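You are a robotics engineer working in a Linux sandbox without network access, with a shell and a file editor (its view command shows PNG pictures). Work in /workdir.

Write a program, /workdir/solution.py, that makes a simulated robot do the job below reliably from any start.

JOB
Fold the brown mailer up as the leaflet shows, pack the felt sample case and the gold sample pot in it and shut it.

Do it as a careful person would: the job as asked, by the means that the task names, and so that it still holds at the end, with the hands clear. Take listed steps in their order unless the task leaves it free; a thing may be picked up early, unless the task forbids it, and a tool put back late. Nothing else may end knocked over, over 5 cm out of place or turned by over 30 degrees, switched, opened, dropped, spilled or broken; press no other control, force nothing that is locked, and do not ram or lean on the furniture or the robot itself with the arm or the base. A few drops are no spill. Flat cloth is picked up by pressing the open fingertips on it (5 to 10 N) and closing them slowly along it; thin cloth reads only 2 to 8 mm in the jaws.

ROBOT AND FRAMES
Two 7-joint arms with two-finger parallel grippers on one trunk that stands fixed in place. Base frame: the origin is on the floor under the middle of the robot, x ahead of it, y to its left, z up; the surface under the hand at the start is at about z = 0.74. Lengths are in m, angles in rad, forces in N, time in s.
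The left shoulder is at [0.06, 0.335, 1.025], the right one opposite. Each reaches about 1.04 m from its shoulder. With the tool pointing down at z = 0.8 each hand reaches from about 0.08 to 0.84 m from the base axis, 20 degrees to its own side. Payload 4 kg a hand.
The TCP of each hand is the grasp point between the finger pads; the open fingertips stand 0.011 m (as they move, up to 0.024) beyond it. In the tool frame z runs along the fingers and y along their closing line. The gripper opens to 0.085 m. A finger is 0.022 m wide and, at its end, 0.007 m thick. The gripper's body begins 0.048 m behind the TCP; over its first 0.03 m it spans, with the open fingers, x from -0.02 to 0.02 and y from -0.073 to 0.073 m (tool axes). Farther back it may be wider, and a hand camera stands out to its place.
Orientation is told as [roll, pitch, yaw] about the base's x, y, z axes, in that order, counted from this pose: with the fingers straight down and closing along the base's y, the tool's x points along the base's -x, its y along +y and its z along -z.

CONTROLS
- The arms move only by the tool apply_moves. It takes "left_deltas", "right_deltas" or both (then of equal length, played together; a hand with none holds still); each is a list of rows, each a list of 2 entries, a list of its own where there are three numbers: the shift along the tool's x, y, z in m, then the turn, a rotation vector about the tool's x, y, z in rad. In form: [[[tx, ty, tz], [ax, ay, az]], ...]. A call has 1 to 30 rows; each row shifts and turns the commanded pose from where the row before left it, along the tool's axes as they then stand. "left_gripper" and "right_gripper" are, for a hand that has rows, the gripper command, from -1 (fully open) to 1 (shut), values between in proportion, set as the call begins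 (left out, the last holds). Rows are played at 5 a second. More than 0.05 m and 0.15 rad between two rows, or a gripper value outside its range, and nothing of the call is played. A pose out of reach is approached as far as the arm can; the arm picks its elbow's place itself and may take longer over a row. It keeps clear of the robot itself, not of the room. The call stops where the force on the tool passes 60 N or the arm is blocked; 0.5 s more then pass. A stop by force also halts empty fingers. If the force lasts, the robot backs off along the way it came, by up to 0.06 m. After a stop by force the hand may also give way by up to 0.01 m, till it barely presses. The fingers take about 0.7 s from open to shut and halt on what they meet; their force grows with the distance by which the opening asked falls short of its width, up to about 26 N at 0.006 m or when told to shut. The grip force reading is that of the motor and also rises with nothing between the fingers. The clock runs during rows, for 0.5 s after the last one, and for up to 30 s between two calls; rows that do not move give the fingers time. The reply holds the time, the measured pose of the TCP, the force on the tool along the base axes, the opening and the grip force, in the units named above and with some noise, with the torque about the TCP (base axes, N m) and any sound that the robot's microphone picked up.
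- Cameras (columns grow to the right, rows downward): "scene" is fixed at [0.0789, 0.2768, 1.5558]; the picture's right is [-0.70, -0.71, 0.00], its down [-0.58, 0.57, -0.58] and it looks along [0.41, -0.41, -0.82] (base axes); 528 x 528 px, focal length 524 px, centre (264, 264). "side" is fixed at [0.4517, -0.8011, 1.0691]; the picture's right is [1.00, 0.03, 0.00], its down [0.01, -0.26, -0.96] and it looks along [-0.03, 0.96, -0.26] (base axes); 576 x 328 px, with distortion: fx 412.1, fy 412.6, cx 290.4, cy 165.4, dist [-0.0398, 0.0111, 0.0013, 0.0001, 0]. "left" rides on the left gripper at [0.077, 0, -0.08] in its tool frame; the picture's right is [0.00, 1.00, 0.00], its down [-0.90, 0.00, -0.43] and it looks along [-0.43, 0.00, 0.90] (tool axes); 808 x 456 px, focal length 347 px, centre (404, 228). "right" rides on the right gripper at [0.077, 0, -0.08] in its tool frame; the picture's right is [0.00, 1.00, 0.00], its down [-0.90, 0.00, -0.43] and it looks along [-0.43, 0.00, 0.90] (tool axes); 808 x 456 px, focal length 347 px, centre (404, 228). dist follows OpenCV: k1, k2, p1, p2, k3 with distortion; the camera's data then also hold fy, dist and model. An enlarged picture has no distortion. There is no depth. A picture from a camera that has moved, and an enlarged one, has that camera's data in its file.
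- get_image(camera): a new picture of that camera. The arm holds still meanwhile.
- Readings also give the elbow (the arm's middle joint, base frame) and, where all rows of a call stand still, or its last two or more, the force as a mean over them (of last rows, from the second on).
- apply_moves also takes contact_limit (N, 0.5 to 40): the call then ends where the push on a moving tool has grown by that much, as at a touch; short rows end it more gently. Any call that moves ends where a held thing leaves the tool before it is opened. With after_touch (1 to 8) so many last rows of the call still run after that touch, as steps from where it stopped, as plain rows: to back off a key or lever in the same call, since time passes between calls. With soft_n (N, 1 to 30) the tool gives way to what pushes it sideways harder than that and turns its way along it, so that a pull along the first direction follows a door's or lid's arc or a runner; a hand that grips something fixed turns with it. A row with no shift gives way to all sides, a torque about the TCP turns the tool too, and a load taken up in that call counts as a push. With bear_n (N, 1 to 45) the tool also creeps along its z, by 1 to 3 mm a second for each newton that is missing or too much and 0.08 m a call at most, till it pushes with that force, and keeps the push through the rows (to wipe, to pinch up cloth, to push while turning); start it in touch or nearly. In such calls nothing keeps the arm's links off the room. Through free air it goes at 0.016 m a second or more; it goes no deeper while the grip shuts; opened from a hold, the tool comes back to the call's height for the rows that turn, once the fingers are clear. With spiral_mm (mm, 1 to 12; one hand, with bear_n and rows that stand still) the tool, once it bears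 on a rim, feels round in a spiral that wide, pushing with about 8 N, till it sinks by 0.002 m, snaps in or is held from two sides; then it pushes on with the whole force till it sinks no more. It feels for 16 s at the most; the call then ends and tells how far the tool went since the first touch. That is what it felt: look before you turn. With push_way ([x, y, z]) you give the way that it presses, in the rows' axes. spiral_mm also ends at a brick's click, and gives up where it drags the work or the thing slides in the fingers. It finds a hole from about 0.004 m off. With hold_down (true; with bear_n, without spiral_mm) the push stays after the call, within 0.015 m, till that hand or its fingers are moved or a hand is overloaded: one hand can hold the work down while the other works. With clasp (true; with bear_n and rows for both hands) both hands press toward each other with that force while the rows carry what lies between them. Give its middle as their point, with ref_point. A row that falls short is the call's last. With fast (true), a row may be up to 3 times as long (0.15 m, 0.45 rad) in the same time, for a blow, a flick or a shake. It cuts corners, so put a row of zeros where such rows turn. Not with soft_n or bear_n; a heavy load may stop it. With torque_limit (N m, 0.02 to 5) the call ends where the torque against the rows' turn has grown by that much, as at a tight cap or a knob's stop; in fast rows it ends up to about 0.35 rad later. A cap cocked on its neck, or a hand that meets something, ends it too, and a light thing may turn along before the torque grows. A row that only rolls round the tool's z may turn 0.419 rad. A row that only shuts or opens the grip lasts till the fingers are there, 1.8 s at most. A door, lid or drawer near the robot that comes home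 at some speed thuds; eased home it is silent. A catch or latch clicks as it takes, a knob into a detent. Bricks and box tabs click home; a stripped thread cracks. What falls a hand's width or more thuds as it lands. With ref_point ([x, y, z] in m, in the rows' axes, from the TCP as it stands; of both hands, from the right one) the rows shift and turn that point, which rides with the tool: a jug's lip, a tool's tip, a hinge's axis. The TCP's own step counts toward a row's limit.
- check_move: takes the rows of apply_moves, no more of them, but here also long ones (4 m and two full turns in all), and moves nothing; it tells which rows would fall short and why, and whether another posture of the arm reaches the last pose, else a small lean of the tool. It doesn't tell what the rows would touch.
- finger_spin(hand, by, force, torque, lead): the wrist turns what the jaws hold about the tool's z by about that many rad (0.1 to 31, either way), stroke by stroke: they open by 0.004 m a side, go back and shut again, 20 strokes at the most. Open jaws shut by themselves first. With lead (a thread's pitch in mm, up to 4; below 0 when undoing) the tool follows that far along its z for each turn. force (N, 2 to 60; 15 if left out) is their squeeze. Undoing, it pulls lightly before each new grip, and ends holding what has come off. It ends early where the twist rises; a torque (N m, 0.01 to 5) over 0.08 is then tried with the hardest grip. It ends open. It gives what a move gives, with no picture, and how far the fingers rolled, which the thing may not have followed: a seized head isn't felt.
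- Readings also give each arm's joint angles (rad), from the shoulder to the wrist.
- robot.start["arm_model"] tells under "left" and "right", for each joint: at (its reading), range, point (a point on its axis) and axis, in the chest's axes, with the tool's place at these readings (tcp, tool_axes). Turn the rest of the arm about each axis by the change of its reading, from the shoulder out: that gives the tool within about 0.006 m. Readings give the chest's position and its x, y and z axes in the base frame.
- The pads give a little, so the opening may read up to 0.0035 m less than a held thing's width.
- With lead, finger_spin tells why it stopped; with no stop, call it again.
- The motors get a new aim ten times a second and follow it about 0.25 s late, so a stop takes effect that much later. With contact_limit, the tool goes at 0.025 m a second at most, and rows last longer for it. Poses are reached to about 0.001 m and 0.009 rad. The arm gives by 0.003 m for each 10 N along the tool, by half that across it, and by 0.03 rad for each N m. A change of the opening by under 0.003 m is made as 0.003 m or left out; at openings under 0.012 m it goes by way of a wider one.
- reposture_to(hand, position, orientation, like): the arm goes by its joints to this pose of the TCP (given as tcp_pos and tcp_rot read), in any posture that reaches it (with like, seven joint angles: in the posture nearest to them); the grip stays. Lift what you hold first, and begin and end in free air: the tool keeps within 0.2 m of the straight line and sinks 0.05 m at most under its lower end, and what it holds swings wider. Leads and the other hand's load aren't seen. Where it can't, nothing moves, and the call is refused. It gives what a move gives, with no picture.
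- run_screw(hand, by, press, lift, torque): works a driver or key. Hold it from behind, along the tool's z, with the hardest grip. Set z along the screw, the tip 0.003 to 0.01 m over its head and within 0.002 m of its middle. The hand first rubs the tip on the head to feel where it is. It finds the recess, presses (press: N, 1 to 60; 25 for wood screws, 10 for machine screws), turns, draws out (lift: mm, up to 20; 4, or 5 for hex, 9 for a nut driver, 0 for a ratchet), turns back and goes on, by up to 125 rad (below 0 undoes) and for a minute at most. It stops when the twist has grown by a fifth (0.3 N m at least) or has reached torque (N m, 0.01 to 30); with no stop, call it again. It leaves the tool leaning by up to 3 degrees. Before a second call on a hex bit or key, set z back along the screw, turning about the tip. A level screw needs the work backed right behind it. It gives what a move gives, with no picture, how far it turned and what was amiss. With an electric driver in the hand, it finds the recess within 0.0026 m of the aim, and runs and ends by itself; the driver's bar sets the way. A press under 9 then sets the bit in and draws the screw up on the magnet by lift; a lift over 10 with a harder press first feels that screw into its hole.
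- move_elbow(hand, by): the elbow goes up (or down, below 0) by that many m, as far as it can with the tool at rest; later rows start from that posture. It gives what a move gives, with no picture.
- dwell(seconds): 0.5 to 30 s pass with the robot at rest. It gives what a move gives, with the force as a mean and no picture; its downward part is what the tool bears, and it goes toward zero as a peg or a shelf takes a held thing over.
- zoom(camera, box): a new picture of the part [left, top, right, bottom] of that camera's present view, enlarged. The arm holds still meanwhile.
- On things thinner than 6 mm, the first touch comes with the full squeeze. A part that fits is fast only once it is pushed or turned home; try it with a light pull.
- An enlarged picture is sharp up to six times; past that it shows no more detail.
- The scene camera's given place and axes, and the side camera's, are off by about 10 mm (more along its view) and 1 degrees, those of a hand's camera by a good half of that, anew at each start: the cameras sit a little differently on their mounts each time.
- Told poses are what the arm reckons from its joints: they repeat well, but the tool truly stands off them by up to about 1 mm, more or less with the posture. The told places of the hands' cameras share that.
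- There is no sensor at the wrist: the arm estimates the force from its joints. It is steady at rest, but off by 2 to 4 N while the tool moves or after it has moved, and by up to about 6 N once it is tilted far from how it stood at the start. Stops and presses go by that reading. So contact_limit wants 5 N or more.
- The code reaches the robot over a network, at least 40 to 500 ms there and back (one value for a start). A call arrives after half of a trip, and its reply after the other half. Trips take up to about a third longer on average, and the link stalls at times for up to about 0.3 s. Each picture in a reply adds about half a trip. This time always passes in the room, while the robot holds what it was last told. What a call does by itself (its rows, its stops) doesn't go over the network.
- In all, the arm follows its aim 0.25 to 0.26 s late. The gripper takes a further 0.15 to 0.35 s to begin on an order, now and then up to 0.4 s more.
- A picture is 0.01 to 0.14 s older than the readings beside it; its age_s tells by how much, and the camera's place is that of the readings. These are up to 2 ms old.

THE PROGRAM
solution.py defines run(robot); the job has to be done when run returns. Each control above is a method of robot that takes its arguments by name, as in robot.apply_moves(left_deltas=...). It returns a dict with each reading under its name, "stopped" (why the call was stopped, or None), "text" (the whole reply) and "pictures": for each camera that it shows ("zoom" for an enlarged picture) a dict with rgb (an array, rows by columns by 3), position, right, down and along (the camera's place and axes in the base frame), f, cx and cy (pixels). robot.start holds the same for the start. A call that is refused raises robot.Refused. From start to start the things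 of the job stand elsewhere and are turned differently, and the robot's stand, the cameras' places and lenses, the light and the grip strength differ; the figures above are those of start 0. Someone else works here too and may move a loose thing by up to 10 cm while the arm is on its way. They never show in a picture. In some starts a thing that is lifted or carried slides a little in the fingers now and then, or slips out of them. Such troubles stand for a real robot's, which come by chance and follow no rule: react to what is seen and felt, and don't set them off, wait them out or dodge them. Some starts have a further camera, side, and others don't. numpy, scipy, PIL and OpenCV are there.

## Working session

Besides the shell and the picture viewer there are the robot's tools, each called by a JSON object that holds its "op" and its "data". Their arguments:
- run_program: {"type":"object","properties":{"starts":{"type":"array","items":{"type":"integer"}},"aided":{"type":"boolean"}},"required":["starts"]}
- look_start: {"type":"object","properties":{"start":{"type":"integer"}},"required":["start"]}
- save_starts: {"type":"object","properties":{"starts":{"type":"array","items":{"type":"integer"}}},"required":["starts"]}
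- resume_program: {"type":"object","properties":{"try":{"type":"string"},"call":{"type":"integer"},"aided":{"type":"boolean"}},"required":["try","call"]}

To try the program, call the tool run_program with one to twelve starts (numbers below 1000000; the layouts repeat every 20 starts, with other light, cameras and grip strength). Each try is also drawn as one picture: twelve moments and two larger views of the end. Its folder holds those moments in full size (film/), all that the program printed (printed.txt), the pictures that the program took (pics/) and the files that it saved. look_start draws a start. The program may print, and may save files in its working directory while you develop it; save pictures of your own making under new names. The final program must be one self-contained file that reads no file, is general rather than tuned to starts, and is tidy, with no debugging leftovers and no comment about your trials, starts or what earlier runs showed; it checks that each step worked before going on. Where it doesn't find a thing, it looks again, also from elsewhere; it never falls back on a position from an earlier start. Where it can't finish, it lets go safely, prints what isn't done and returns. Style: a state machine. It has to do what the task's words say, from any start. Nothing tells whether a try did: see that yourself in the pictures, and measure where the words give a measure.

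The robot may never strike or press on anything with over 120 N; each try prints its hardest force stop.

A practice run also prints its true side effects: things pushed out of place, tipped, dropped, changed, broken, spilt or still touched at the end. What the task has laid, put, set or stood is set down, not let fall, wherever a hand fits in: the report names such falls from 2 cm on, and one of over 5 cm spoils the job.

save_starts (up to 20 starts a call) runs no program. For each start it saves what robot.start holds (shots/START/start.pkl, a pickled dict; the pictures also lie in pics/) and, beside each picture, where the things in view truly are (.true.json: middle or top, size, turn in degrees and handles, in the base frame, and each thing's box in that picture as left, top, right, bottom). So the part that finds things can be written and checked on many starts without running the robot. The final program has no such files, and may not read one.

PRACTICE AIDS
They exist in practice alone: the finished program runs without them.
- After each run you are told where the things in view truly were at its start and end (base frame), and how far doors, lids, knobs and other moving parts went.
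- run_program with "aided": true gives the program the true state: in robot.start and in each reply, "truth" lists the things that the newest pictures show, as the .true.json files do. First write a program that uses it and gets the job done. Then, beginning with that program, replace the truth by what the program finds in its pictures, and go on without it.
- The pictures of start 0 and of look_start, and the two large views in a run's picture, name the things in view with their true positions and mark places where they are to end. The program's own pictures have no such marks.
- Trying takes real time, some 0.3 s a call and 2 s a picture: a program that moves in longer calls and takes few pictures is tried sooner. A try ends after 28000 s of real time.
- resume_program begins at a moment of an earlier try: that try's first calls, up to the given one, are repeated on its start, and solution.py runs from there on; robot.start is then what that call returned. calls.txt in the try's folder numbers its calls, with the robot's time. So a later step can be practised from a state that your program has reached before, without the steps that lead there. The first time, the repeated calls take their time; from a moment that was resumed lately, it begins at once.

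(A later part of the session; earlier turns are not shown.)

```bash
cd /workdir; cat dev/fold.py
```

```text
# ---------------------------------------------------------------- folding
# The mailer's frame: x along the front wall, y toward the lid, z up from the table (mm).

CARD = 2.8
HALF_X, HALF_Y, WALL, LID = 93.2, 56.5, 59.2, 109.3
FRONT, INWARD, BACK, OUTWARD = -90, -180, -270, -360      # where a hand's camera stands
AT_FRONT = (115, -75, 160), FRONT, (0, 0)                 # stations: fingertips, spin and lean of a waiting hand
AT_BACK = (175, -55, 150), BACK, (14, -18)
BESIDE = (195, 0, 150), OUTWARD, (14, 0)
ABOVE = (190, 0, 250), OUTWARD, (15, 0)
UNFLIP_AT, UNFLIP_LEAN = (215, -60, 150), (8, -22)        # where a wrist is nearly straight and has room to swing
SIDE_X, SIDE_WIDTH = 89.8, 9.6                            # the middle and the thickness of a finished side wall
PUSHES = 9.5, 12, 14.5                                    # how far a pad is pushed into a flap's edge
TUCK_IN = 101                                             # from the lid's hinge to the finger that steers the tuck flap
OVERSHOOT = np.array([0.25, 0.25, 0.5])


class Flap:
    """A panel that lies flat beyond a crease: a point of the crease, the way out, its length."""

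    def __init__(self, crease, outward, length=0.0):
        self.crease, self.outward, self.length = np.array(crease, float), np.array(outward, float), length

    def point(self, angle, radius, below=CARD / 2):
        """A point of its underside when it is raised by this angle."""
        out = radius * cos(angle) + below * sin(angle)
        return np.array([*(self.crease + out * self.outward), CARD / 2 + radius * sin(angle) - below * cos(angle)])


class Folder:
    """The moves that fold the mailer."""

    def __init__(self, arms):
        self.arms = arms
        self.frame, self.holder, self.held, self.clamper = None, None, None, None

    def note(self, tag):
        pass

    def at(self, hand, *where, **more):
        return hand.place(self.frame, *where, **more)

    def park(self, stations, frame=None):
        """Takes hands to stations at their sides of the mailer, from where their cameras see it."""
        def pose(hand, station, spin=None):
            return hand.place(frame, station[0], spin or station[1], station[2], width=0)
        frame, opened = frame or self.frame, [hand for hand, at in stations.items() if at[1] == OUTWARD]
        for hand in stations:
            self.release(hand)
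            self.unflip(hand)
        stations = {hand: at for hand, at in stations.items() if abs(hand.aim - pose(hand, at)).max() > 12}
        for hand, station in stations.items():
            spin = hand.spin_in(frame)
            if (station is AT_FRONT) != (spin > -135):
                self.arms.travel({hand: pose(hand, AT_FRONT, spin)})
                if self.unflip(hand):
                    self.arms.travel({hand: pose(hand, AT_FRONT, spin)})
            if station is not AT_FRONT and spin > -135:
                self.arms.travel({hand: [pose(hand, AT_FRONT, BACK), pose(hand, AT_BACK)]})
                if hand is self.arms.left:
                    self.arms.reposture(hand)
        self.arms.travel({hand: pose(hand, station) for hand, station in stations.items()})
        for hand, station in stations.items():
            if self.unflip(hand):
                self.arms.travel({hand: pose(hand, station)})
        self.arms.move({}, {hand: OPEN for hand in opened if hand.width < OPEN})

    def unflip(self, hand):
        """A wrist that has been straight may come back flipped, and can't roll then. Turns it back; tells if it had to."""
        if not hand.flipped():
            return False
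        frame = square_frame(max(self.frame.origin[0], 450), self.frame.origin[1])
        pose = hand.place(frame, UNFLIP_AT, hand.spin_in(frame), UNFLIP_LEAN, width=0)
        self.arms.travel({hand: [pose + [0, 0, max(0, hand.aim[2] - pose[2]), 0, 0, 0], pose]})
        self.arms.reposture(hand)
        return True

    def hold(self, hand, spot, spin, lean, width, force=32):
        """Presses the blank on the table with the fingertips. If it has slid under them, they are set anew."""
        place = self.frame.world((hand.side * spot[0], spot[1], 0))
        if self.holder is hand and np.linalg.norm(place - self.held[0]) < 4:
            return
        self.release(hand)
        above = self.at(hand, (spot[0], spot[1] + 1.2 * min(lean[1], 0), 95), spin, lean, width=width)
        self.arms.travel({hand: [above, self.at(hand, (*spot, 16), spin, lean, width=width)]}, {hand: width})
        if not self.arms.touch(hand, 25) or hand.pose[2] > self.at(hand, (*spot, 9), spin, lean)[2] + width / 2 * sin(abs(lean[1])):
            raise Trouble("the holding hand does not find the blank")
        self.holder, self.held = hand, (place, above)
        self.arms.bear(hand, force)

    def hold_base(self, hand, spot=(25, -10), lean=(12, -3)):
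        self.hold(hand, spot, FRONT, lean, 0)

    def release(self, hand):
        """Takes a hand off the mailer, if it holds it."""
        if self.holder is hand:
            self.holder = None
            self.arms.ease_off(hand, 45)
            self.arms.travel({hand: self.held[1]})
        if self.clamper is hand:
            self.clamper = None
            self.unclamp(hand)

    def slide(self, goal, pairs):
        """Both hands press a fingertip on the blank and take it toward the goal. It lags, so they overshoot."""
        def pose(hand, frame, z):
            x, y, _ = frame.world((*spots[hand], 0))
            return hand.place(square_frame(x, y), (0, 0, z), OUTWARD, (6, np.interp(x, (230, 330), (16, 0))), width=0)
        start, hands = self.frame.pose, self.arms.hands
        way = (goal.pose - start) * (1 + OVERSHOOT) * min(1, 45 / max(abs(goal.yaw - start[2]), 1))
        frames = [table_frame(start + way * [min(1, 2 * t), min(1, 2 * t), t]) for t in np.linspace(0, 1, 7)[1:]]
        ends = max((pair[::k] for pair in pairs for k in (1, -1)), key=lambda pair: np.subtract(*pair) @ frames[2].axes[1, :2])
        spots, heights = dict(zip(hands, ends)), {}
        self.arms.travel({h: [pose(h, self.frame, z) for z in (110, 14)] for h in hands}, {h: 0 for h in hands})
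        for hand in hands:
            if not self.arms.touch(hand):
                raise Trouble("a fingertip does not find the blank")
            heights[hand] = hand.pose[2] - pose(hand, self.frame, 0)[2]
        self.arms.move({h: pose(h, self.frame, heights[h] - 5) for h in hands}, step=5)
        self.arms.move({h: [pose(h, frame, heights[h] - 5) for frame in frames] for h in hands}, step=14)
        self.arms.move({h: h.shifted(z=12) for h in hands})
        self.arms.travel({h: h.shifted(z=120) for h in hands}, {h: 60 for h in hands})
        self.frame = table_frame(start + way / (1 + OVERSHOOT))

    def lift(self, hand, flap, spin, push):
        """Presses a finger pad against the flap's edge and swings the edge off the table."""
        def pose(a, radius):
            return self.at(hand, flap.point(a, radius), spin, 4 * flap.outward, (*(OPEN / 2 * flap.outward), 0), width=OPEN)
        start = pose(0, flap.length + 7)
        self.arms.travel({hand: [start + [0, 0, z, 0, 0, 0] for z in (75, 12)]}, {hand: OPEN})
        if self.arms.touch(hand):
            level = hand.aim[2] - 0.5 - start[2]
        else:
            level = self.feel_level(hand, start, pose(0, 10)) - 1
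        if level > 6:
            raise Trouble("the fingers meet something above the table")
        level = np.array([0, 0, level, 0, 0, 0])
        arc = [pose(a, flap.length - push * min(1, 0.5 + a / 16)) + level for a in (0, 2, 5, 8, 14, *np.linspace(22, 68, 6))]
        self.arms.move({hand: [start + level] + arc}, step=7)
        self.note("lifted")
        self.arms.move({hand: [pose(a, flap.length + 8) for a in (60, 45)]}, step=20)

    def feel_level(self, hand, off_table, on_card):
        """Where a flap overhangs the table's edge, the table's level is felt on the card instead."""
        up = np.array([0, 0, 1, 0, 0, 0])
        self.arms.travel({hand: [off_table + 45 * up, on_card + 45 * up, on_card + 12 * up]})
        if not self.arms.touch(hand):
            raise Trouble("the fingers do not find the card")
        level = hand.aim[2] - on_card[2] - CARD
        self.arms.travel({hand: [on_card + 45 * up, off_table + 45 * up, off_table + 10 * up]})
        return level

    def crease(self, hand, pose, start):
        """Pushes a wall nearly flat on the base, so that it springs back to upright."""
        self.arms.move({hand: [pose(a) for a in (*range(start, 151, 15), 163)]}, step=12)
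        self.arms.press_to(hand, pose(163))
        self.note("creased")
        self.arms.move({hand: [pose(a) for a in (140, 115, 90, 70)]}, step=20)

    def loosen_front(self, hand, push):
        self.lift(hand, Flap((28, -HALF_Y), (0, -1), 58.6), OUTWARD, push)
        self.arms.move({hand: hand.shifted(z=45)})

    def take_flap(self, hand, flap, spin, grip, push):
        """Sets a flap ajar, brings one finger under it, sets it upright and pinches it. Tells whether it holds it."""
        def pose(out, z):
            return self.at(hand, (*(flap.crease + out * flap.outward), z), spin, 12 * flap.outward, (*(30 * flap.outward), 0), width=60)
        self.lift(hand, flap, spin, push)
        self.arms.move({hand: [pose(flap.length + 9, 45), pose(flap.length + 4, 6)]}, {hand: 60})
        self.arms.move({hand: [pose(flap.length - 13, 14), pose(flap.length - 24, 20)]}, step=8)
        self.arms.move({hand: [grip] * 2}, {hand: 0}, step=5)
        self.note("pinched")
        if hand.pinches() and np.linalg.norm(hand.force) < 17:
            return True
        self.arms.move({hand: [hand.aim] * 2 + [hand.shifted(z=70)]}, {hand: 40})
        return False

    def swing_lid(self, hand, holder, push):
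        """Swings the lid and the back wall over by the tuck flap, far enough to get behind them. Tells whether it did."""
        def grip(back, tip, pull=0):
            root = Flap((20, HALF_Y), (0, 1)).point(back, WALL + LID + pull, 0)
            return self.at(hand, root + [0, 22 * cos(back + tip), 22 * sin(back + tip)], OUTWARD,
                           (0, 90 - back - tip), width=CARD)
        self.arms.travel({hand: self.at(hand, (120, 210, 120), OUTWARD)})
        taken = self.take_flap(hand, Flap((20, HALF_Y + WALL + LID), (0, 1), 52.5), OUTWARD, grip(0, 78), push)
        if taken:
            self.hold_side(holder)
            self.arms.move({hand: [grip(b, 78 - 0.8 * b, min(b / 15, 3)) for b in range(10, 131, 10)]}, step=25)
            self.note("swung")
            self.arms.move({hand: [grip(b, 0.6 * (85 - b), 0) for b in (115, 100, 80, 64)]}, step=25)
            self.arms.move({}, {hand: 40})
        self.arms.travel({hand: [hand.drawn_back(60), self.at(hand, (200, 130, 230), OUTWARD, (10, 0))]})
        return taken

    def hold_side(self, hand):
        self.hold(hand, (185, 0), OUTWARD, (14, 0), 50)

    def back_wall(self, hand, top):
        """Gets behind the leaning lid, whose top edge is at this y and z, and creases the back wall."""
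        def pose(at, lean):
            return self.at(hand, at, BACK, (0, lean), (0, -11, 0), width=0)
        flap = Flap((-10, HALF_Y), (0, 1))
        self.arms.move({hand: [pose((60, top[0] + 30, 260), 5), pose((0, top[0] + 31, max(top[1] - 128, 40)), 15),
                               pose((-10, 135, 36), 30)]}, {hand: 0})
        self.note("behind")
        self.crease(hand, lambda a: pose(flap.point(a, 48), np.interp(a, (90, 150), (28, 10))), 60)
        self.arms.travel({hand: [pose((0, 130, 60), 25), pose((215, 125, 120), 10), self.at(hand, (225, 0, 150), BACK, width=0)]})

    def front_wall(self, hand):
        def pose(at):
            return self.at(hand, at, OUTWARD, (10, -6), (0, 6.7, 0), width=0)
        flap = Flap((32, -HALF_Y), (0, -1), 58.6)
        self.arms.travel({hand: [pose((60, -132, 95)), pose((32, -128, 8))]}, {hand: 0})
        self.note("behind")
        self.arms.move({hand: pose((32, -108, 8))}, step=12)
        self.crease(hand, lambda a: pose(flap.point(a, 48)), 30)
        self.arms.travel({hand: pose((32, -100, 95))})

    def sweep_ear(self, hand, way, spin, low, angles, outward, backward):
        """Sweeps an ear inward, pushing low and sliding upward, so that its wall does not tip over."""
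        self.arms.move({hand: [
            self.at(hand, (90 + 38 * cos(a), way * (HALF_Y - 38 * sin(a)), low + np.interp(a, (0, 120), (0, 12))), spin,
                    (np.interp(a, angles, outward), np.interp(a, angles, backward)), width=0)
            for a in range(-75, 121, 15)]}, step=15)
        self.note("ear")

    def back_ear(self, hand):
        def pose(at, lean):
            return self.at(hand, at, OUTWARD, lean, width=0)
        self.arms.travel({hand: [pose((150, -70, 95), (15, 0)), pose((165, 10, 50), (30, 0)), pose((152, 112, 16), (30, 14)),
                                 pose((98, 116, 11), (12, 24))]}, {hand: 0})
        self.sweep_ear(hand, 1, OUTWARD, 11, (-75, -40, -15, 10, 45, 90), (10, 16, 27, 32, 34, 36), (24, 24, 16, 4, -10, -22))
        self.arms.move({hand: [pose((100, 10, 23), (36, -22)), pose((160, -20, 70), (10, -10))]})

    def front_ear(self, hand):
        def pose(at, lean):
            return self.at(hand, at, BACK, lean, width=0)
        self.arms.travel({hand: [pose((160, -60, 95), (8, -10)), pose((110, -118, 95), (6, -6)), pose((94, -114, 9), (6, -8))]}, {hand: 0})
        self.sweep_ear(hand, -1, BACK, 7, (-45, 0, 90), (6, 12, 22), (-8, -10, -16))
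        self.arms.move({hand: [pose((100, -12, 19), (20, -16)), pose((160, -20, 70), (8, -12))]})

    def flatten_side(self, hand):
        """Presses a half-raised side wall back on the table."""
        path = [self.at(hand, (x, -12, z), BACK, (10, -8), width=0) for x, z in ((130, 125), (135, 60), (148, 20), (150, 7))]
        self.arms.travel({hand: path + path[-2::-1]}, {hand: 0}, step=20)

    def raise_side(self, hand, push):
        """Pulls the outer wall up by the inner one, clamps the narrow top strip and breaks its crease. Tells whether it did."""
        outer, inner = Flap((HALF_X, -12), (1, 0)), Flap((159.1, -12), (1, 0), 57.2)

        def grip(angle, radius, up, lean=0, inward=0):
            at = outer.point(angle, radius, 0) + up * np.array([sin(lean), 0, cos(lean)]) - [inward, 0, 0]
            return self.at(hand, at, BACK, (lean, np.interp(angle, (0, 45), (-4, -10))), width=CARD)
        if not self.take_flap(hand, inner, BACK, grip(0, 66, 27), push):
            return False
        self.arms.move({hand: [grip(a, 66, 27 - a / 25, max(0, a - 60) * 0.6) for a in range(15, 91, 15)]}, step=15)
        self.arms.move({hand: grip(90, 66, 20, 18)}, step=2)
        self.note("raised")
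        if hand.opening > 10:
            self.arms.move({hand: [hand.aim] * 2 + [grip(45, 66, 50)]}, {hand: 50}, step=12)
            raise Trouble("the outer wall does not come up")
        self.arms.move({hand: hand.shifted(z=min(0, hand.force[2]) / STIFFNESS)}, step=3)
        self.note("eased")
        self.arms.move({hand: [hand.aim] * 2 + [grip(90, 66, 22, 18, 8)]}, {hand: 8}, step=4)
        self.arms.move({hand: [grip(90, 66, 9, 18, 6), grip(90, 59.1, 2.5, 6, 3.5)]}, step=6)
        self.arms.move({hand: [grip(90, 59.1, 2.5, 4)] * 4}, {hand: 0})
        self.note("regrip")
        self.arms.move({hand: [grip(a, 59.1, 2.5, -0.15 * (90 - a)) for a in range(78, 17, -12)]}, step=10)
        self.note("bent")
        self.arms.move({hand: [hand.aim] * 3}, {hand: 24})
        self.note("opened")
        self.arms.move({hand: [self.at(hand, (x, -12, z), BACK, (0, -10)) for x, z in ((134, 47), (121, 62), (103, 78))]}, step=12)
        self.note("pushed")
        self.arms.move({hand: [hand.shifted(z=60)]}, step=20)
        self.note("left")
        return True

    def roll_side(self, hand):
        """The inner finger rolls the inner wall over and down while the outer one backs the outer wall."""
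        self.arms.move({hand: self.at(hand, (210, -12, 130), BACK, (18, 0), width=48)}, {hand: 48})
        self.note("outside")
        for inner, outer in (((186, 62), (231, 44)), ((150, 72), (193, 52)), ((112, 82), (154, 60)), ((78, 73), (120, 49)),
                             ((58, 66), (99, 42)), ((57, 56), (96, 42)), ((60, 38), (95.5, 34)), ((62, 22), (95.5, 22)),
                             ((72, 25), (95.5, 25)), ((82, 29), (95.5, 29))):
            self.astride(hand, inner, outer)
            if inner[0] in (186, 78, 60): self.note("roll")

    def astride(self, hand, inner, outer):
        """Puts one fingertip inside the side wall and one outside it, each at its (x, z)."""
        gap = np.subtract(outer, inner)
        width, (x, z) = np.hypot(*gap), np.add(inner, outer) / 2
        lean = np.degrees(np.arctan2(-gap[1], gap[0]))
        tilt = min(0, -24 + 0.45 * lean + 0.2 * max(x - 90, 0))
        self.arms.move({hand: self.at(hand, (x, -19, z), BACK, (lean, tilt), width=width)}, {hand: width}, step=10)

    def prop_walls(self, hand):
        """Pushes the front and back walls upright. While they lean out, their ears jam under the side wall's top."""
        def pose(way, y, z):
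            return self.at(hand, (25, way * y, z), FRONT, (25, 0), (0, -11 * way, 0), width=0)
        self.arms.travel({hand: [pose(-1, 10, 85), pose(-1, 78, 85), pose(-1, 76, 48)]})
        self.arms.move({hand: pose(-1, HALF_Y - 8, 48)}, step=8)
        self.note("propped")
        self.arms.travel({hand: [pose(-1, 68, 50), pose(-1, 68, 90), pose(-1, 20, 242), pose(1, 112, 242), pose(1, 112, 195)]})
        self.arms.move({hand: pose(1, HALF_Y - 8, 195)}, step=12)
        self.note("propped")
        self.arms.travel({hand: [pose(1, 85, 195), pose(1, 85, 242), pose(-1, 10, 242), pose(-1, 10, 90)]})

    def cage(self, hand, shut, z=29):
        """Shut, the fingers squeeze a side wall, with its tabs over their slots. Open, the inner finger stays where it is."""
        pose = self.at(hand, (SIDE_X + (0 if shut else 2.2), -19, z), BACK, (0, -24), width=SIDE_WIDTH if shut else 14)
        self.arms.move({hand: [pose] * 3}, {hand: 0 if shut else 14})
        self.note("shut" if shut else "open")

    def seat_tabs(self, hand, helper, first):
        """One hand keeps the inner wall upright while the other presses the wall's top. Tells whether the tabs clicked."""
        def pose(x, z):
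            return self.at(helper, (-x, 28, z), FRONT, (np.interp(x, (-20, 70), (20, 50)), -14), (7, 0, -1), width=0)
        self.arms.clicks = 0
        for _ in range(3):
            self.cage(hand, True)
            if not SIDE_WIDTH + 3 < hand.opening < 26:
                break
            self.cage(hand, True, 35)
            self.arms.move({}, {hand: 28})
        if hand.opening > SIDE_WIDTH + 3:
            self.unclamp(hand, 30 + hand.opening / 2)
            return False
        self.holder = None
        self.arms.ease_off(helper, 45)
        if first:
            self.cage(hand, False)
            self.prop_walls(helper)
            self.cage(hand, True)
        self.arms.travel({helper: [pose(-20, 75), pose(25, 84), pose(65, 78)]})
        for x in 88.2, 89.5, 87, 88.2:
            self.arms.travel({helper: pose(x, 73)})
            self.press_top(hand, helper)
            if self.arms.clicks:
                break
        self.arms.travel({helper: [pose(65, 78), pose(25, 84), pose(-20, 100)]})
        if not self.arms.clicks:
            self.hold_base(helper)
        self.unclamp(hand)
        return self.arms.clicks > 0

    def press_top(self, hand, helper):
        """The helper presses the squeezed wall's top, ever harder, and each time the squeeze is let go under it."""
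        def slipped():
            return helper.pose[2] < above - 22
        above = helper.aim[2]
        self.arms.touch(helper, 14)
        self.note("touch")
        for force in 20, 28, 35:
            self.arms.bear(helper, force)
            self.note("press")
            self.cage(hand, False)
            if not slipped():
                self.arms.bear(helper, 41 if self.arms.clicks else force + 3)
                self.note("press")
            if self.arms.clicks or slipped():
                break
            self.arms.bear(helper, 8)
            self.cage(hand, True)
        self.arms.ease_off(helper, above + 3 - min(helper.pose[2], helper.aim[2]))
        self.cage(hand, True)

    def clamp(self, hand):
        """Holds the tray by a side wall."""
        def pose(x, z):
            return self.at(hand, (x, -16 - 0.5 * (z - 24), z), BACK, (0, -26), width=SIDE_WIDTH)
        if self.clamper is hand:
            return
        self.arms.travel({hand: [pose(130, 100), pose(SIDE_X, 85)]}, {hand: 34}, step=25)
        free = self.arms.move({hand: pose(SIDE_X, 24)}, step=5, contact_limit=10)
        if free:
            self.arms.move({hand: [hand.aim] * 3}, {hand: 0})
        if not free or abs(hand.opening - SIDE_WIDTH) > 3.5:
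            raise Trouble("the side wall is not between the fingers")
        self.clamper = hand

    def carry(self, hand, goal):
        """Takes the tray to another place."""
        self.clamp(hand)
        self.frame = goal
        self.arms.move({hand: self.at(hand, (SIDE_X, -16, 24), BACK, (0, -26), width=SIDE_WIDTH)}, step=12, swing=3)

    def unclamp(self, hand, width=30):
        self.arms.move({}, {hand: width})
        self.arms.travel({hand: [hand.drawn_back(70), self.at(hand, (160, -55, 120), BACK, (5, -15), width=0)]})

    def fold_wing(self, hand):
        """Sweeps a wing flat against the upright lid, so that it springs back to square."""
        def pose(angle, radius=38, up=0, push=0):
            lean = np.interp(angle, (0, 60, 110, 150), (28, 36, 36, 26)), np.interp(angle, (0, 45, 90, 150), (12, 4, -12, -20))
            z = np.interp(angle, (45, 130), (100, 116)) + up
            return self.at(hand, (82.1 + radius * cos(angle), HALF_Y + 2 + push - radius * sin(angle), z), BACK, lean, width=0)
        self.arms.travel({hand: [pose(10, 125, 40), pose(-30, 100), pose(-50, 50)]}, {hand: 0})
        self.note("behind")
        self.arms.move({hand: [pose(a) for a in range(-45, 151, 15)] + [pose(165, 40, 0, 24)]}, step=14)
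        self.note("flat")
        self.arms.move({hand: [pose(135, 42), pose(105, 46), pose(80, 62), pose(50, 130, 30)]}, step=20)
        self.note("wing")

    def fold_tuck(self, hand, tilt):
        """Pinches the tuck flap of a lid that tilts back so far, and bends it forward while the lid gives way."""
        def pose(back, lean, radius=16, width=CARD):
            at = (35, HALF_Y + 2 + LID * sin(back) - radius * sin(lean), 60.6 + LID * cos(back) + radius * cos(lean))
            spin, aslant = spin_and_lean(leaning((0, -lean)) @ leaning((12, 0)))
            return self.at(hand, at, OUTWARD + spin, aslant, width=width)
        self.arms.travel({hand: [self.at(hand, *ABOVE, width=0), pose(tilt, 8, 85, 60), pose(tilt, 8, 16, 60)]}, {hand: 60})
        self.arms.move({hand: [pose(tilt + 2, 8)] * 4}, {hand: 0})
        if not hand.pinches():
            raise Trouble("the tuck flap is not between the fingers")
        self.arms.move({hand: [pose(34 * t, 8 + 56 * t) for t in np.linspace(0.2, 1, 5)]}, step=12)
        self.note("tuck")
        self.arms.move({hand: [pose(22, 46), pose(8, 36)]}, step=20)
        self.arms.move({}, {hand: 40})
        self.arms.travel({hand: [hand.drawn_back(30), pose(4, 15, 85, 40), self.at(hand, *ABOVE, width=0)]})

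    def stop_pose(self, hand, at=(22, HALF_Y + CARD / 2, 48), lean=50):
        return self.at(hand, at, BACK, (lean, 12), (0, -11, 0), width=0)

    def back_stop(self, hand):
        """Sets the fingertips against the back wall, so that the tray can't slide away. Gives the way back."""
        way = [self.stop_pose(hand, *step) for step in (((165, 20, 110), 25), ((140, 85, 55), 36), ((35, 75, 48), 50))]
        self.arms.travel({hand: way + [self.stop_pose(hand)]}, {hand: 0}, step=30)
        return way[::-1]

    def shut_lid(self, hand, stop):
        """The front finger folds the tuck flap in and draws it down; the rear one follows on the lid."""
        def front(angle, radius, lean=0):
            at = -20, HALF_Y - radius * cos(angle), 60.6 + radius * sin(angle)
            return self.at(hand, at, OUTWARD, (0, lean), (0, -25, 0), width=50)

        def rear(y, z, lean=-3, width=OPEN):
            return self.at(hand, (-20, y, z), OUTWARD, (0, lean), (0, width / 2, 0), width=width)
        self.arms.travel({hand: [front(94, 205), front(97, 160)]}, {hand: 50})
        self.arms.move({hand: [front(*way) for way in ((88, 134), (76, 124), (57, 124), (45, 122), (33, 112), (25, TUCK_IN))]}, step=8)
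        self.note("closing")
        backward = np.r_[self.frame.axes[:, 1], 0, 0, 0]
        for _ in range(2):
            self.arms.press_to(hand, front(25, TUCK_IN) + backward * (backward @ (stop.pose - self.stop_pose(stop))), 14)
        self.note("bent")
        more = hand.aim - front(25, TUCK_IN)
        self.arms.move({hand: [front(angle, TUCK_IN + out, lean) + more for angle, out, lean in ((17, 0, -5), (9, 0, -9), (3, 3, -12))]}, step=6)
        self.note("closing")
        self.arms.move({hand: [rear(4, 72, -5, 62)] * 2}, {hand: 62})
        self.note("closing")
        self.arms.move({hand: [rear(3, 68)] * 2}, {hand: OPEN})
        self.arms.move({hand: rear(2, 60)}, step=4)
        self.note("pressed")
        self.arms.move({hand: rear(2, 75)}, step=3)
        self.arms.travel({hand: rear(2, 150)})

    def stand_lid_up(self, hand, holder, edge):
        """One hand holds a side wall down; the other pushes the lid back by the tuck flap's edge, at this y and z."""
        def hold(x, z):
            return self.at(holder, (x, -40, z), BACK, (45, -8), (6.7, 0, 0), width=0)

        def push(angle, out=0):
            at = -25, HALF_Y - (radius + out) * sin(angle), 40 + radius * cos(angle)
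            return self.at(hand, at, OUTWARD, (10, -10), (0, 6.7, 0), width=0)
        radius, start = np.hypot(*(edge - (HALF_Y, 60.6))), np.degrees(np.arctan2(HALF_Y - edge[0], edge[1] - 60.6))
        self.arms.travel({holder: [hold(150, 110), hold(91.5, 76)]}, {holder: 0}, step=25)
        if not self.arms.touch(holder):
            raise Trouble("the holding hand does not find the side wall")
        self.arms.bear(holder, 22)
        self.note("held")
        before = push(start) - np.r_[25 * self.frame.axes[:, 1], 0, 0, 0]
        self.arms.travel({hand: [np.r_[before[:2], hand.aim[2], before[3:]], before]}, {hand: 0})
        self.note("before")
        self.arms.move({hand: [push(angle) for angle in np.linspace(start, -16, 9)]}, step=14)
        self.note("back")
        self.arms.travel({hand: [push(0), push(25), push(25) + [0, 0, 80, 0, 0, 0], self.at(hand, *ABOVE, width=0)]}, step=25)
        self.arms.ease_off(holder, 20)
        self.arms.travel({holder: hold(150, 110)})

    def press_lid(self, hand):
        """Presses the lid's front edge down. Tells whether it got home."""
        def pose(z):
            return self.at(hand, (0, -36, z), OUTWARD, width=0)
        self.arms.travel({hand: [pose(150), pose(88)]}, {hand: 0})
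        self.arms.move({hand: pose(57)}, step=3, contact_limit=14)
        home = hand.pose[2] < pose(67)[2]
        self.note("home")
        self.arms.travel({hand: [pose(70), pose(150)]}, step=15)
        return home
```

```bash
cd /workdir; cat dev/motion.py
```

```text
import re
from functools import cached_property

import cv2
import numpy as np
from scipy.optimize import least_squares
from scipy.spatial.transform import Rotation

FINGERS_DOWN = np.diag([-1.0, 1.0, -1.0])
TABLE, OPEN = 740.0, 85.0
STIFFNESS = 2.1
ROLL = 18.0
ELBOW_IN = [1.1, 0.3, 0.7, 2.2, -0.3, 0.6]               # the left arm's joints with its elbow away from the room's wall
ELBOW_OUT, ELBOW_STOP = 355, 408                          # the y from which that elbow is raised, and at which it stops
SLANT, ELBOW_UP = 23, 290                                 # a hand that leans out this far draws it along: it is raised sooner
LAST_JOINT = 2.44                                         # with the hand's camera toward the robot


class Trouble(Exception):
    """A step did not go as it should."""


def sin(a):
    return np.sin(np.radians(a))


def cos(a):
    return np.cos(np.radians(a))


def turn(vector_deg):
    return Rotation.from_rotvec(np.array(vector_deg, float), degrees=True).as_matrix()


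def leaning(lean):
    """The rotation that tips an upright hand's wrist toward +x and +y by these angles."""
    return turn([-lean[1], lean[0], 0])


def tip_length(width):
    """How far the fingertips stand beyond the TCP at this opening."""
    return np.sqrt(57.5 ** 2 - (37 - (85.4 - width) / 2) ** 2) - 33


def tool_axes(pose):
    """A pose is x, y, z (mm), the bearing of the hand's camera and the hand's lean (degrees)."""
    return leaning(pose[4:6]) @ turn([0, 0, pose[3] + 180]) @ FINGERS_DOWN


def spin_and_lean(axes):
    """Splits a rotation into a turn about the vertical and a lean (degrees)."""
    up = axes[:, 2]
    lean = up[:2] * np.degrees(np.arctan2(np.hypot(*up[:2]), up[2])) / max(np.hypot(*up[:2]), 1e-9)
    level = leaning(lean).T @ axes
    return np.degrees(np.arctan2(level[1, 0], level[0, 0])), lean


class Frame:
    """A level frame on the table: origin (mm, base frame) and heading of its x axis."""

    def __init__(self, x, y, z, yaw):
        self.origin, self.yaw, self.pose = np.array([x, y, z], float), yaw, np.array([x, y, yaw], float)
        self.axes = turn([0, 0, yaw])

    def world(self, points):
        return self.origin + np.asarray(points, float) @ self.axes.T

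    def local(self, points):
        return (np.asarray(points, float) - self.origin) @ self.axes


def table_frame(pose):
    return Frame(pose[0], pose[1], TABLE, pose[2])


def square_frame(x, y):
    """A frame whose x axis points to the robot's right and whose y axis points away from it."""
    return Frame(x, y, TABLE, -90)


class Hand:
    """One gripper. Its moves are written for the right hand; the left one mirrors them."""

    def __init__(self, name):
        self.name, self.side = name, 1 if name == "right" else -1
        self.aim = np.array([0, 0, 0, -180.0, 0, 0])
        self.pose, self.force, self.joints = self.aim.copy(), np.zeros(3), np.zeros(7)
        self.width = self.opening = OPEN

    def read(self, reply):
        spin, lean = spin_and_lean(Rotation.from_euler("xyz", reply[self.name + "_tcp_rot"]).as_matrix())
        spin += 360 * round((self.aim[3] - spin + 180) / 360) - 180
        self.pose = np.array([*np.array(reply[self.name + "_tcp_pos"]) * 1000, spin, *lean])
        self.force = np.array(reply[self.name + "_ft_force"])
        self.opening = reply[self.name + "_gripper_width"] * 1000
        self.joints = np.array(reply[self.name + "_joint angles"])

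    def last_joint(self):
        """About where the last joint stands at the commanded spin, in the wrist's usual posture."""
        return LAST_JOINT + self.side * np.radians(self.aim[3] + 180)

    def flipped(self):
        return abs(self.joints[4]) > 1.6

    def place(self, frame, at, spin, lean=(0, 0), ref=(0, 0, 0), width=None):
        """The pose that puts the point `ref` (from between the fingertips, hand upright) at `at`."""
        flip = np.array([self.side, 1, 1])
        lean = np.array(lean) * flip[:2]
        spin = spin if self.side > 0 else -180 - spin
        reach = np.array(ref) * flip - [0, 0, tip_length(self.width if width is None else width)]
        tcp = frame.world(np.array(at) * flip - leaning(lean) @ reach)
        return np.array([*tcp, spin + frame.yaw, *(frame.axes[:2, :2] @ lean)])

    def shifted(self, x=0, y=0, z=0):
        return self.aim + [x, y, z, 0, 0, 0]

    def spin_in(self, frame):
        spin = self.aim[3] - frame.yaw
        return spin if self.side > 0 else -180 - spin

    def tip_in(self, frame):
        return frame.local(self.aim[:3] + tip_length(self.width) * tool_axes(self.aim)[:, 2]) * [self.side, 1, 1]

    def pads(self):
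        """The corners of the two finger pads, with a margin."""
        half, tip = self.opening / 2, tip_length(min(self.opening, OPEN))
        corners = np.array([(x, half + y, tip + z) for x in (-13, 13) for y in (-2.5, 10) for z in (3, -42)])
        return [self.pose[:3] + corners * (1, k, 1) @ tool_axes(self.pose).T for k in (1, -1)]

    def pinches(self):
        return self.width == 0 and self.opening > 1.3

    def drawn_back(self, by):
        return self.shifted(*(-by * tool_axes(self.aim)[:, 2]))


class Arms:
    """Plays paths of poses as rows and keeps track of what was commanded."""

    def __init__(self, robot):
        self.robot, self.clicks = robot, 0
        self.left, self.right = Hand("left"), Hand("right")
        self.hands = self.left, self.right
        self.take(robot.start if "left_tcp_pos" in robot.start else robot.dwell(seconds=0.5))
        for hand in self.hands:
            hand.aim, hand.width = hand.pose, min(hand.opening, OPEN)
            hand.aim[3] += 360 * hand.side * round((hand.joints[6] - hand.last_joint()) / (2 * np.pi))

    def other(self, hand):
        return self.left if hand is self.right else self.right

    def take(self, reply):
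        self.reply, self.elbow = reply, reply["left_elbow"][1] * 1000
        self.clicks += sum(line.count("click") for line in reply["text"].splitlines() if line.startswith("heard"))
        for hand in self.hands:
            hand.read(reply)

    @staticmethod
    def steps(start, poses, step, swing):
        path = []
        for pose in poses:
            change = pose - start
            angle = Rotation.from_matrix(tool_axes(start).T @ tool_axes(pose)).magnitude()
            angle = max(np.degrees(angle), abs(change[3]) + 0.3 * np.hypot(*change[4:]))
            only_rolls = not change[[0, 1, 2, 4, 5]].any()
            n = int(max(np.linalg.norm(change[:3]) / step, angle / (ROLL if only_rolls else swing))) + 1
            path += [start + change * (i + 1) / n for i in range(n)]
            start = pose
        return path

    def move(self, paths, widths=None, step=45.0, swing=7.5, **options):
        """paths: hand -> pose or poses; widths: hand -> opening, set as the move begins.
        Tells whether it went all the way. The left elbow is watched: with a straight wrist it swings out fast."""
        widths = dict(widths or {})
        paths = {**{hand: hand.aim for hand in widths}, **paths}
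        if not paths:
            return True
        paths = {h: self.steps(h.aim, np.reshape(p, (-1, 6)), step, swing) for h, p in paths.items()}
        count = max(len(path) for path in paths.values())
        for hand, width in widths.items():
            count = max(count, 1 + int(abs(width - hand.width) / 25))
        for path in paths.values():
            path += [path[-1]] * (count - len(path))
        elbow, watched = self.elbow, self.left in paths and not options
        done = min(count, self.safe_rows(paths[self.left]) if watched else 30)
        stop, text = self.play({hand: path[:done] for hand, path in paths.items()}, widths, options)
        short = [hand for hand in paths if f"{hand.name} hand out of reach" in text]
        for hand in self.hands if stop else short:
            miss, hand.aim = abs(hand.pose - hand.aim), hand.pose.copy()
            if not stop and miss.max() > 4:
                raise Trouble(f"the {hand.name} hand does not reach")
        if stop and "left the tool" in stop:
            done = int(re.search(r"stopped in row (\d+)", text).group(1)) - 1
        elif stop and "contact_limit" in options and "passed its limit" not in stop and "blocked" not in stop:
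            return False
        elif stop:
            raise Trouble(stop)
        if watched and self.elbow > max(ELBOW_UP if self.left.aim[5] > SLANT else ELBOW_OUT, elbow + 2):
            self.raise_elbow()
            if self.elbow > max(ELBOW_STOP, elbow + 2):
                raise Trouble("the left elbow gets too far out")
        return done == count or self.move({h: path[done:] for h, path in paths.items()}, None, step + 0.01, swing + 0.01, **options)

    def safe_rows(self, path):
        """How many rows the left hand may go before its elbow is looked at again."""
        rate = np.interp(abs(self.left.joints[5]), (0.6, 1.1), (22, 12))
        upright = next((k for k, pose in enumerate(path) if pose[5] > SLANT), 30)
        return int(np.clip((ELBOW_STOP - self.elbow) / rate, 2, min(upright + 4, 30)))

    def play(self, paths, widths, options):
        """One call. Gives why it was stopped, if it was, and its reply."""
        call = dict(options)
        for hand, path in paths.items():
            call[hand.name + "_deltas"] = [
                [(tool_axes(a).T @ (b - a)[:3] / 1000).tolist(), Rotation.from_matrix(tool_axes(a).T @ tool_axes(b)).as_rotvec().tolist()]
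                for a, b in zip([hand.aim] + path, path)]
        for hand, width in widths.items():
            call[hand.name + "_gripper"] = float(np.clip(1 - 2 * width / OPEN, -1, 1))
        reply = self.robot.apply_moves(**call)
        for hand, path in paths.items():
            hand.aim, hand.width = path[-1], widths.get(hand, hand.width)
        self.take(reply)
        return reply["stopped"], reply["text"]

    def touch(self, hand, depth=20.0, limit=6.0):
        """Lowers the hand till it touches; tells whether it did."""
        return not self.move({hand: hand.shifted(z=-depth)}, step=3.0, contact_limit=limit)

    def bear(self, hand, force):
        """Presses straight down with this force, and keeps it up. The arm gives more across the tool than along it."""
        way = tool_axes(hand.aim).T @ [0, 0, -1] * [2, 2, 1]
        self.move({hand: [hand.aim] * 3}, bear_n=force, hold_down=True, push_way=(way / np.linalg.norm(way)).tolist())

    def press_to(self, hand, goal, limit=47.0):
        """Makes up for the arm's give till the hand is at the goal or pushes with the limit."""
        for _ in range(5):
            miss = (goal - hand.pose)[:3]
            room = (limit - np.linalg.norm(hand.force)) / STIFFNESS
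            size = np.linalg.norm(miss)
            if size < 1.2 or room < 1.5:
                break
            self.move({hand: hand.shifted(*(miss * min(1.4, room / size)))}, step=4)
        return np.linalg.norm((goal - hand.pose)[:3])

    def ease_off(self, hand, by=35.0):
        """Takes a pressing hand up into free air, where its readings tell its commanded pose again."""
        self.travel({hand: hand.shifted(z=by)}, step=15)

    def travel(self, paths, widths=None, **options):
        """A move that ends in free air, where the readings tell the commanded pose again."""
        goals = {hand: np.reshape(poses, (-1, 6))[-1] for hand, poses in paths.items()}
        self.move(paths, widths, **options)
        for _ in range(2):
            missed = {hand: goal for hand, goal in goals.items() if np.linalg.norm((hand.pose - goal)[:3]) > 1.8}
            if not missed:
                return True
            for hand in missed:
                hand.aim = hand.pose.copy()
            self.move(missed)
        return all(np.linalg.norm((hand.pose - goal)[:3]) < 4 for hand, goal in goals.items())

    def reposture(self, hand):
        """Turns a flipped wrist back and, where the spin allows it, swings the left elbow inward."""
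        tuck = hand is self.left and hand.last_joint() < 1.2
        like = [*(ELBOW_IN if tuck else [*hand.joints[:4], 0, 0.5]), np.clip(hand.last_joint(), -2.8, 2.8)]
        self.take(self.robot.reposture_to(hand=hand.name, position=self.reply[hand.name + "_tcp_pos"],
                                          orientation=self.reply[hand.name + "_tcp_rot"], like=[float(q) for q in like]))
        hand.aim = hand.pose.copy()

    def raise_elbow(self):
        """Raises the left elbow as far as it goes, which keeps it off that wall where it can't swing in."""
        self.take(self.robot.move_elbow(hand="left", by=0.15))
```

```bash
cd /workdir; cat /tmp/lg; sed -n '/^6 /,/^9 /p' runs/051_start413/log.txt | head -70 | cut -c1-200
```

```text
grep -v "^    see.*True [12] \[[ -]*[01]\.[0-9]* [ -]*[01]\.[0-9]* [ -]*0\.[0-9]* *\].*s$" | grep -v "out of reach, approached as far as the arm can: row 1$" | sed -E 's/ [lr](fe|be|out|top|in)(8[5-9]|9[0-4])//g; s/ (back|front)(8[6-9]|9[01])//g; s/; the commanded.*//; s/ \(the readings.*//; s/approached as far as the arm can: //; s/\(1 is at the shoulder\)//' | cut -c1-190
6 e front wall #151 t213 [447 -56] -90.0 0 front88 back76 lfe-40 lbe-16 L[1,0,33]w0 R[-1,-1,-2]w85 E155 q6 [-0.   0.3]
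    see #159 True 1 [-0.  -0.1  0. ] n237 e0.6 b0.001 d0.1 0.7s
  ear      #161 t230 [445 -54] -89.0 0 front88 back75 rfe-40 rbe126 lfe-40 lbe-16 L[-4,2,34]w0 R[0,-1,1]w0 E248 q6 [ 0.1 -0.5]
  ear      #165 t242 [445 -54] -89.0 0 front82 back75 rfe138 rbe66 lfe-40 lbe-15 L[-3,1,34]w0 R[1,-1,-2]w0 E239 q6 [ 0.5 -0.2]
    see #169 True 1 [-0.1  0.1 -0.1] n235 e0.7 b0.000 d0.1 0.9s rbe(46,66)
7 ight ears in #169 t244 [445 -54] -89.0 0 front81 back75 rfe69 rbe66 lfe-40 lbe-15 L[-3,1,34]w0 R[0,0,0]w0 E239 q6 [0.5 0.2]
    see #171 True 1 [-0.  -0.1 -0.1] n222 e0.7 b0.000 d0.1 0.8s
  lifted   #174 t254 [446 -51] -90.0 0 front81 back75 rfe69 rbe66 rin59 lfe-40 lbe-15 L[-4,3,32]w0 R[-2,-12,15]w86 E240 q6 [0.5 0.4]
  pinched  #178 t260 [446 -51] -90.0 0 front81 back75 rfe69 rbe65 rout8 rtop13 rin68 lfe-40 lbe-15 L[-3,2,31]w0 R[-2,2,-1]w3 E240 q6 [0.5 0.4]
  raised   #180 t264 [446 -55] -90.0 1 front83 back74 rfe89 rbe89 rout88 rtop-3 rin-12 lfe-39 lbe-15 L[-2,2,33]w0 R[1,-1,-12]w4 E240 q6 [0.5 0.3]
  eased    #181 t265 [446 -55] -90.0 0 front83 back74 rfe89 rbe89 rout88 rtop-3 rin-12 lfe-39 lbe-15 L[-2,1,32]w0 R[-1,0,-2]w4 E239 q6 [0.5 0.3]
  regrip   #185 t273 [446 -55] -90.0 0 front82 back74 rfe90 rbe90 rout90 rin-4 lfe-39 lbe-15 L[-2,2,33]w0 R[1,-1,1]w3 E239 q6 [0.5 0.3]
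  bent     #186 t276 [446 -55] -90.0 0 front82 back74 rfe69 rbe66 rout18 rtop68 rin15 lfe-39 lbe-15 L[-1,2,33]w0 R[-1,-4,3]w4 E239 q6 [0.5 0.5]
  opened   #187 t279 [446 -55] -90.0 0 front82 back74 rfe69 rbe66 rout23 rtop51 rin19 lfe-39 lbe-15 L[-1,2,33]w0 R[-3,1,0]w24 E239 q6 [0.5 0.5]
  pushed   #188 t281 [446 -55] -90.0 0 front81 back70 rfe83 rbe78 rout63 rtop36 rin9 lfe-39 lbe-15 L[-1,2,33]w0 R[-1,0,0]w24 E239 q6 [0.5 0.4]
  left     #189 t282 [446 -55] -90.0 0 front81 back70 rfe77 rbe67 rtop34 rin8 lfe-39 lbe-15 L[-1,2,33]w0 R[1,0,-2]w24 E239 q6 [0.5 0.7]
  outside  #190 t284 [447 -55] -90.0 0 front81 back70 rfe77 rbe67 rout44 rtop34 rin7 lfe-39 lbe-15 L[0,1,32]w0 R[1,1,-1]w48 E239 q6 [0.5 0.8]
  roll     #191 t286 [447 -55] -90.0 0 front81 back70 rfe77 rbe67 rout44 rtop34 rin7 lfe-39 lbe-15 L[0,1,32]w0 R[-1,-1,1]w48 E239 q6 [0.5 0.6]
  roll     #194 t290 [447 -55] -90.0 0 front81 back70 rfe88 rbe87 rout83 rtop55 rin22 lfe-39 lbe-15 L[0,1,32]w0 R[2,-2,2]w48 E239 q6 [0.5 0.2]
  roll     #197 t294 [447 -55] -90.0 0 front81 back70 rfe92 rbe94 rout91 rtop35 rin94 lfe-39 lbe-15 L[0,0,32]w0 R[-1,1,11]w36 E239 q6 [ 0.5 -0.3]
  shut     #201 t298 [447 -55] -90.0 0 front81 back71 rfe89 rbe89 rout89 rtop28 rin110 lfe-39 lbe-15 L[0,0,32]w0 R[0,14,12]w35 E238 q6 [ 0.5 -0.4]
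  = shut   top27.7 in109.5 tabx49.3 z22.6 f81.1 b70.8 tilt0 edge(-29.0,0.2) F[0, 0, 32] w35.1 clicks0
TROUBLE the tabs did not click
trouble    #204 t303 [447 -55] -90.0 0 front81 back71 rfe79 rbe71 rout49 rtop34 rin62 lfe-39 lbe-15 L[0,0,33]w0 R[0,1,0]w48 E239 q6 [ 0.5 -0.5]
    q [ 0.3  0.8 -0.6  1.8  0.6  0.5  1.9] [-0.5  0.3 -1.   2.3 -2.4 -0.5  2.1]
  # 212 repost r E 342 [-1.1  0.2 -1.3  2.4  0.4  0.3 -0.4]
    see #220 True 1 [-0.1 -0.2 -0. ] n329 e1.0 b0.004 d0.2 1.3s rout(71,49) rin(17,62)
6 e front wall #220 t329 [446 -53] -90.0 0 front81 rfe79 rbe71 rout49 rtop34 rin62 lfe-39 L[2,-2,2]w0 R[0,0,1]w85 E343 q6 [ 0.5 -0.9]
7 ight ears in #220 t329 [446 -53] -90.0 0 front81 rfe79 rbe71 rout49 rtop34 rin62 lfe-39 L[2,-2,2]w0 R[0,0,1]w85 E0 q6 [9 9]
    see #223 True 1 [-0.2  0.4 -0.1] n310 e0.8 b0.001 d0.1 1.0s rout(58,49) rtop(50,34) rin(30,62)
    see #228 True 1 [ 0.  -0.2  0. ] n209 e0.7 b0.000 d0.2 0.9s rtop(52,34) rin(33,62)
  outside  #229 t342 [446 -53] -90.0 0 front81 back71 rfe79 rbe71 rout49 rtop34 rin62 lfe-39 lbe-15 L[-3,4,34]w0 R[0,1,0]w48 E309 q6 [0.5 0.3]
  roll     #230 t344 [446 -53] -90.0 0 front81 back71 rfe79 rbe71 rout49 rtop34 rin62 lfe-39 lbe-15 L[-2,4,33]w0 R[-1,0,1]w48 E250 q6 [0.5 0.5]
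  roll     #233 t349 [446 -53] -90.0 0 front81 back70 rfe83 rbe77 rout62 rtop36 rin67 lfe-39 lbe-15 L[-2,4,33]w0 R[0,-1,0]w48 E250 q6 [0.5 0.1]
  roll     #236 t353 [446 -53] -90.0 0 front81 back70 rfe89 rbe90 rout89 rtop32 rin100 lfe-39 lbe-15 L[-2,4,33]w0 R[0,0,6]w37 E250 q6 [ 0.5 -0.1]
  shut     #240 t358 [447 -55] -90.0 0 front81 back71 rfe89 rbe89 rout89 rtop27 rin110 lfe-39 lbe-14 L[-2,1,32]w0 R[2,13,9]w36 E250 q6 [ 0.5 -0.1]
  = shut   top27.1 in110.1 tabx49.4 z22.6 f81.0 b70.6 tilt0 edge(-31.4,0.2) F[-2, 1, 32] w36.5 clicks0
TROUBLE the tabs did not click
trouble    #243 t362 [447 -55] -90.0 0 front81 back71 rfe79 rbe71 rout49 rtop34 rin64 lfe-39 lbe-14 L[-2,2,32]w0 R[1,1,-1]w48 E249 q6 [ 0.5 -0.1]
    q [ 0.3  0.9 -0.6  1.8  0.7  0.5  1.9] [ 0.9  0.2  0.6  2.4 -0.4  0.4  0.1]
    see #255 True 1 [-0.2 -1.  -0.1] n369 e0.7 b0.000 d0.2 1.2s
6 e front wall #255 t376 [446 -53] -90.0 0 front81 rfe79 rbe71 rout49 rtop34 rin64 lfe-39 L[1,0,2]w0 R[-1,-1,0]w85 E352 q6 [0.6 0.4]
7 ight ears in #255 t376 [446 -53] -90.0 0 front81 rfe79 rbe71 rout49 rtop34 rin64 lfe-39 L[1,0,2]w0 R[-1,-1,0]w85 E0 q6 [9 9]
    see #258 True 1 [-0.2 -0.5 -0.1] n367 e0.6 b0.000 d0.1 0.8s rtop(42,34) rin(56,64)
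    see #263 True 1 [-0.2 -0.3  0. ] n221 e0.7 b0.000 d0.2 0.9s rtop(22,34)
  lifted   #268 t400 [447 -53] -90.0 0 front81 back77 rfe102 rbe66 rout17 rtop35 rin64 lfe-39 lbe-14 L[-3,2,34]w0 R[0,-2,-1]w85 E318 q6 [0.5 0.4]
  pinched  #272 t405 [447 -53] -90.0 0 front81 back77 rfe69 rbe66 rout16 rtop25 rin49 lfe-39 lbe-14 L[-3,1,34]w0 R[-1,1,-1]w3 E256 q6 [0.5 0.5]
  raised   #274 t409 [447 -57] -90.0 4 front86 back81 rfe89 rbe89 rout86 rtop9 rin-26 lfe-37 lbe-13 lout4 L[-4,0,32]w0 R[4,-3,-11]w3 E258 q6 [0.5 0.5]
  eased    #275 t410 [447 -57] -90.0 2 front86 back81 rfe89 rbe89 rout87 rtop10 rin-26 lfe-37 lbe-13 lout3 L[-4,0,31]w0 R[3,-2,-11]w3 E256 q6 [0.5 0.5]
  regrip   #279 t416 [448 -55] -90.0 0 front85 back81 rfe90 rbe90 rout90 rtop24 rin-28 lfe-37 lbe-13 L[-2,0,32]w0 R[-1,-2,7]w3 E256 q6 [0.5 0.5]
  bent     #280 t419 [448 -55] -90.0 0 front85 back80 rfe69 rbe66 rout16 rtop72 rin14 lfe-37 lbe-13 L[-3,0,32]w0 R[1,-7,6]w3 E256 q6 [0.5 0.6]
  opened   #281 t422 [448 -55] -90.0 0 front84 back80 rfe70 rbe66 rout24 rtop46 rin23 lfe-37 lbe-13 L[-2,0,32]w0 R[1,1,3]w24 E256 q6 [0.5 0.6]
  pushed   #282 t424 [448 -55] -90.0 0 front81 back69 rfe83 rbe78 rout64 rtop36 rin9 lfe-37 lbe-13 L[-2,0,32]w0 R[1,-1,-1]w24 E256 q6 [0.5 0.5]
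  left     #283 t425 [448 -55] -90.0 0 front81 back69 rfe76 rbe66 rtop34 rin6 lfe-37 lbe-13 L[-2,0,33]w0 R[-1,0,-1]w24 E256 q6 [0.5 0.7]
  outside  #284 t427 [448 -55] -90.0 0 front81 back69 rfe76 rbe66 rout43 rtop34 rin6 lfe-37 lbe-13 L[-2,0,32]w0 R[0,1,0]w48 E256 q6 [0.5 1. ]
  roll     #285 t429 [448 -55] -90.0 0 front81 back69 rfe76 rbe66 rout43 rtop34 rin6 lfe-37 lbe-13 L[-2,0,32]w0 R[1,0,0]w48 E256 q6 [0.5 0.9]
  roll     #288 t433 [448 -55] -90.0 0 front81 back68 rfe88 rbe86 rout81 rtop51 rin32 lfe-37 lbe-13 L[-2,0,32]w0 R[0,-1,2]w48 E256 q6 [0.5 0.8]
  roll     #291 t437 [448 -55] -90.0 0 front81 back68 rfe100 rbe96 rout92 rtop32 rin96 lfe-37 lbe-13 L[-2,0,32]w0 R[1,-2,13]w38 E256 q6 [0.5 0.2]
  shut     #295 t441 [448 -55] -90.0 0 front81 back69 rfe89 rbe89 rout89 rtop26 rin109 lfe-37 lbe-13 L[-2,0,32]w0 R[-1,7,20]w35 E256 q6 [0.5 0.1]
  = shut   top26.5 in108.8 tabx48.0 z24.0 f80.7 b68.8 tilt0 edge(-30.5,0.1) F[-2, 0, 32] w34.8 clicks0
TROUBLE the tabs did not click
trouble    #298 t446 [448 -55] -90.0 0 front81 back69 rfe79 rbe70 rout49 rtop34 rin59 lfe-37 lbe-13 L[-2,0,32]w0 R[0,2,0]w48 E256 q6 [ 0.5 -0.4]
    q [ 0.3  0.9 -0.7  1.8  0.8  0.5  1.8] [-0.1  0.2 -0.5  2.3 -2.8 -0.4  2.4]
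  # 304 move_e l E 327 [ 0.1  0.4 -0.7  1.6  0.2  1.3  2.3]
  # 306 repost r E 327 [-1.1  0.2 -1.3  2.4  0.4  0.3 -0.5]
    see #312 True 1 [ 0.2 -0.9 -0. ] n314 e1.0 b0.002 d0.2 1.5s rout(88,49) rtop(57,34) rin(17,59)
6 e front wall #312 t472 [447 -53] -90.0 0 front81 rfe78 rbe69 rout49 rtop34 rin59 lfe-37 L[2,-1,2]w0 R[-1,-1,-1]w85 E357 q6 [ 0.6 -0.9]
7 ight ears in #312 t472 [447 -53] -90.0 0 front81 rfe78 rbe69 rout49 rtop34 rin59 lfe-37 L[2,-1,2]w0 R[-1,-1,-1]w85 E0 q6 [9 9]
    see #315 True 1 [ 0.2 -0.5 -0. ] n367 e0.6 b0.000 d0.1 0.9s rtop(50,34) rin(41,59)
    see #320 True 1 [ 0.2 -0.6 -0. ] n202 e0.7 b0.000 d0.2 1.0s rtop(43,34) rin(43,59)
```

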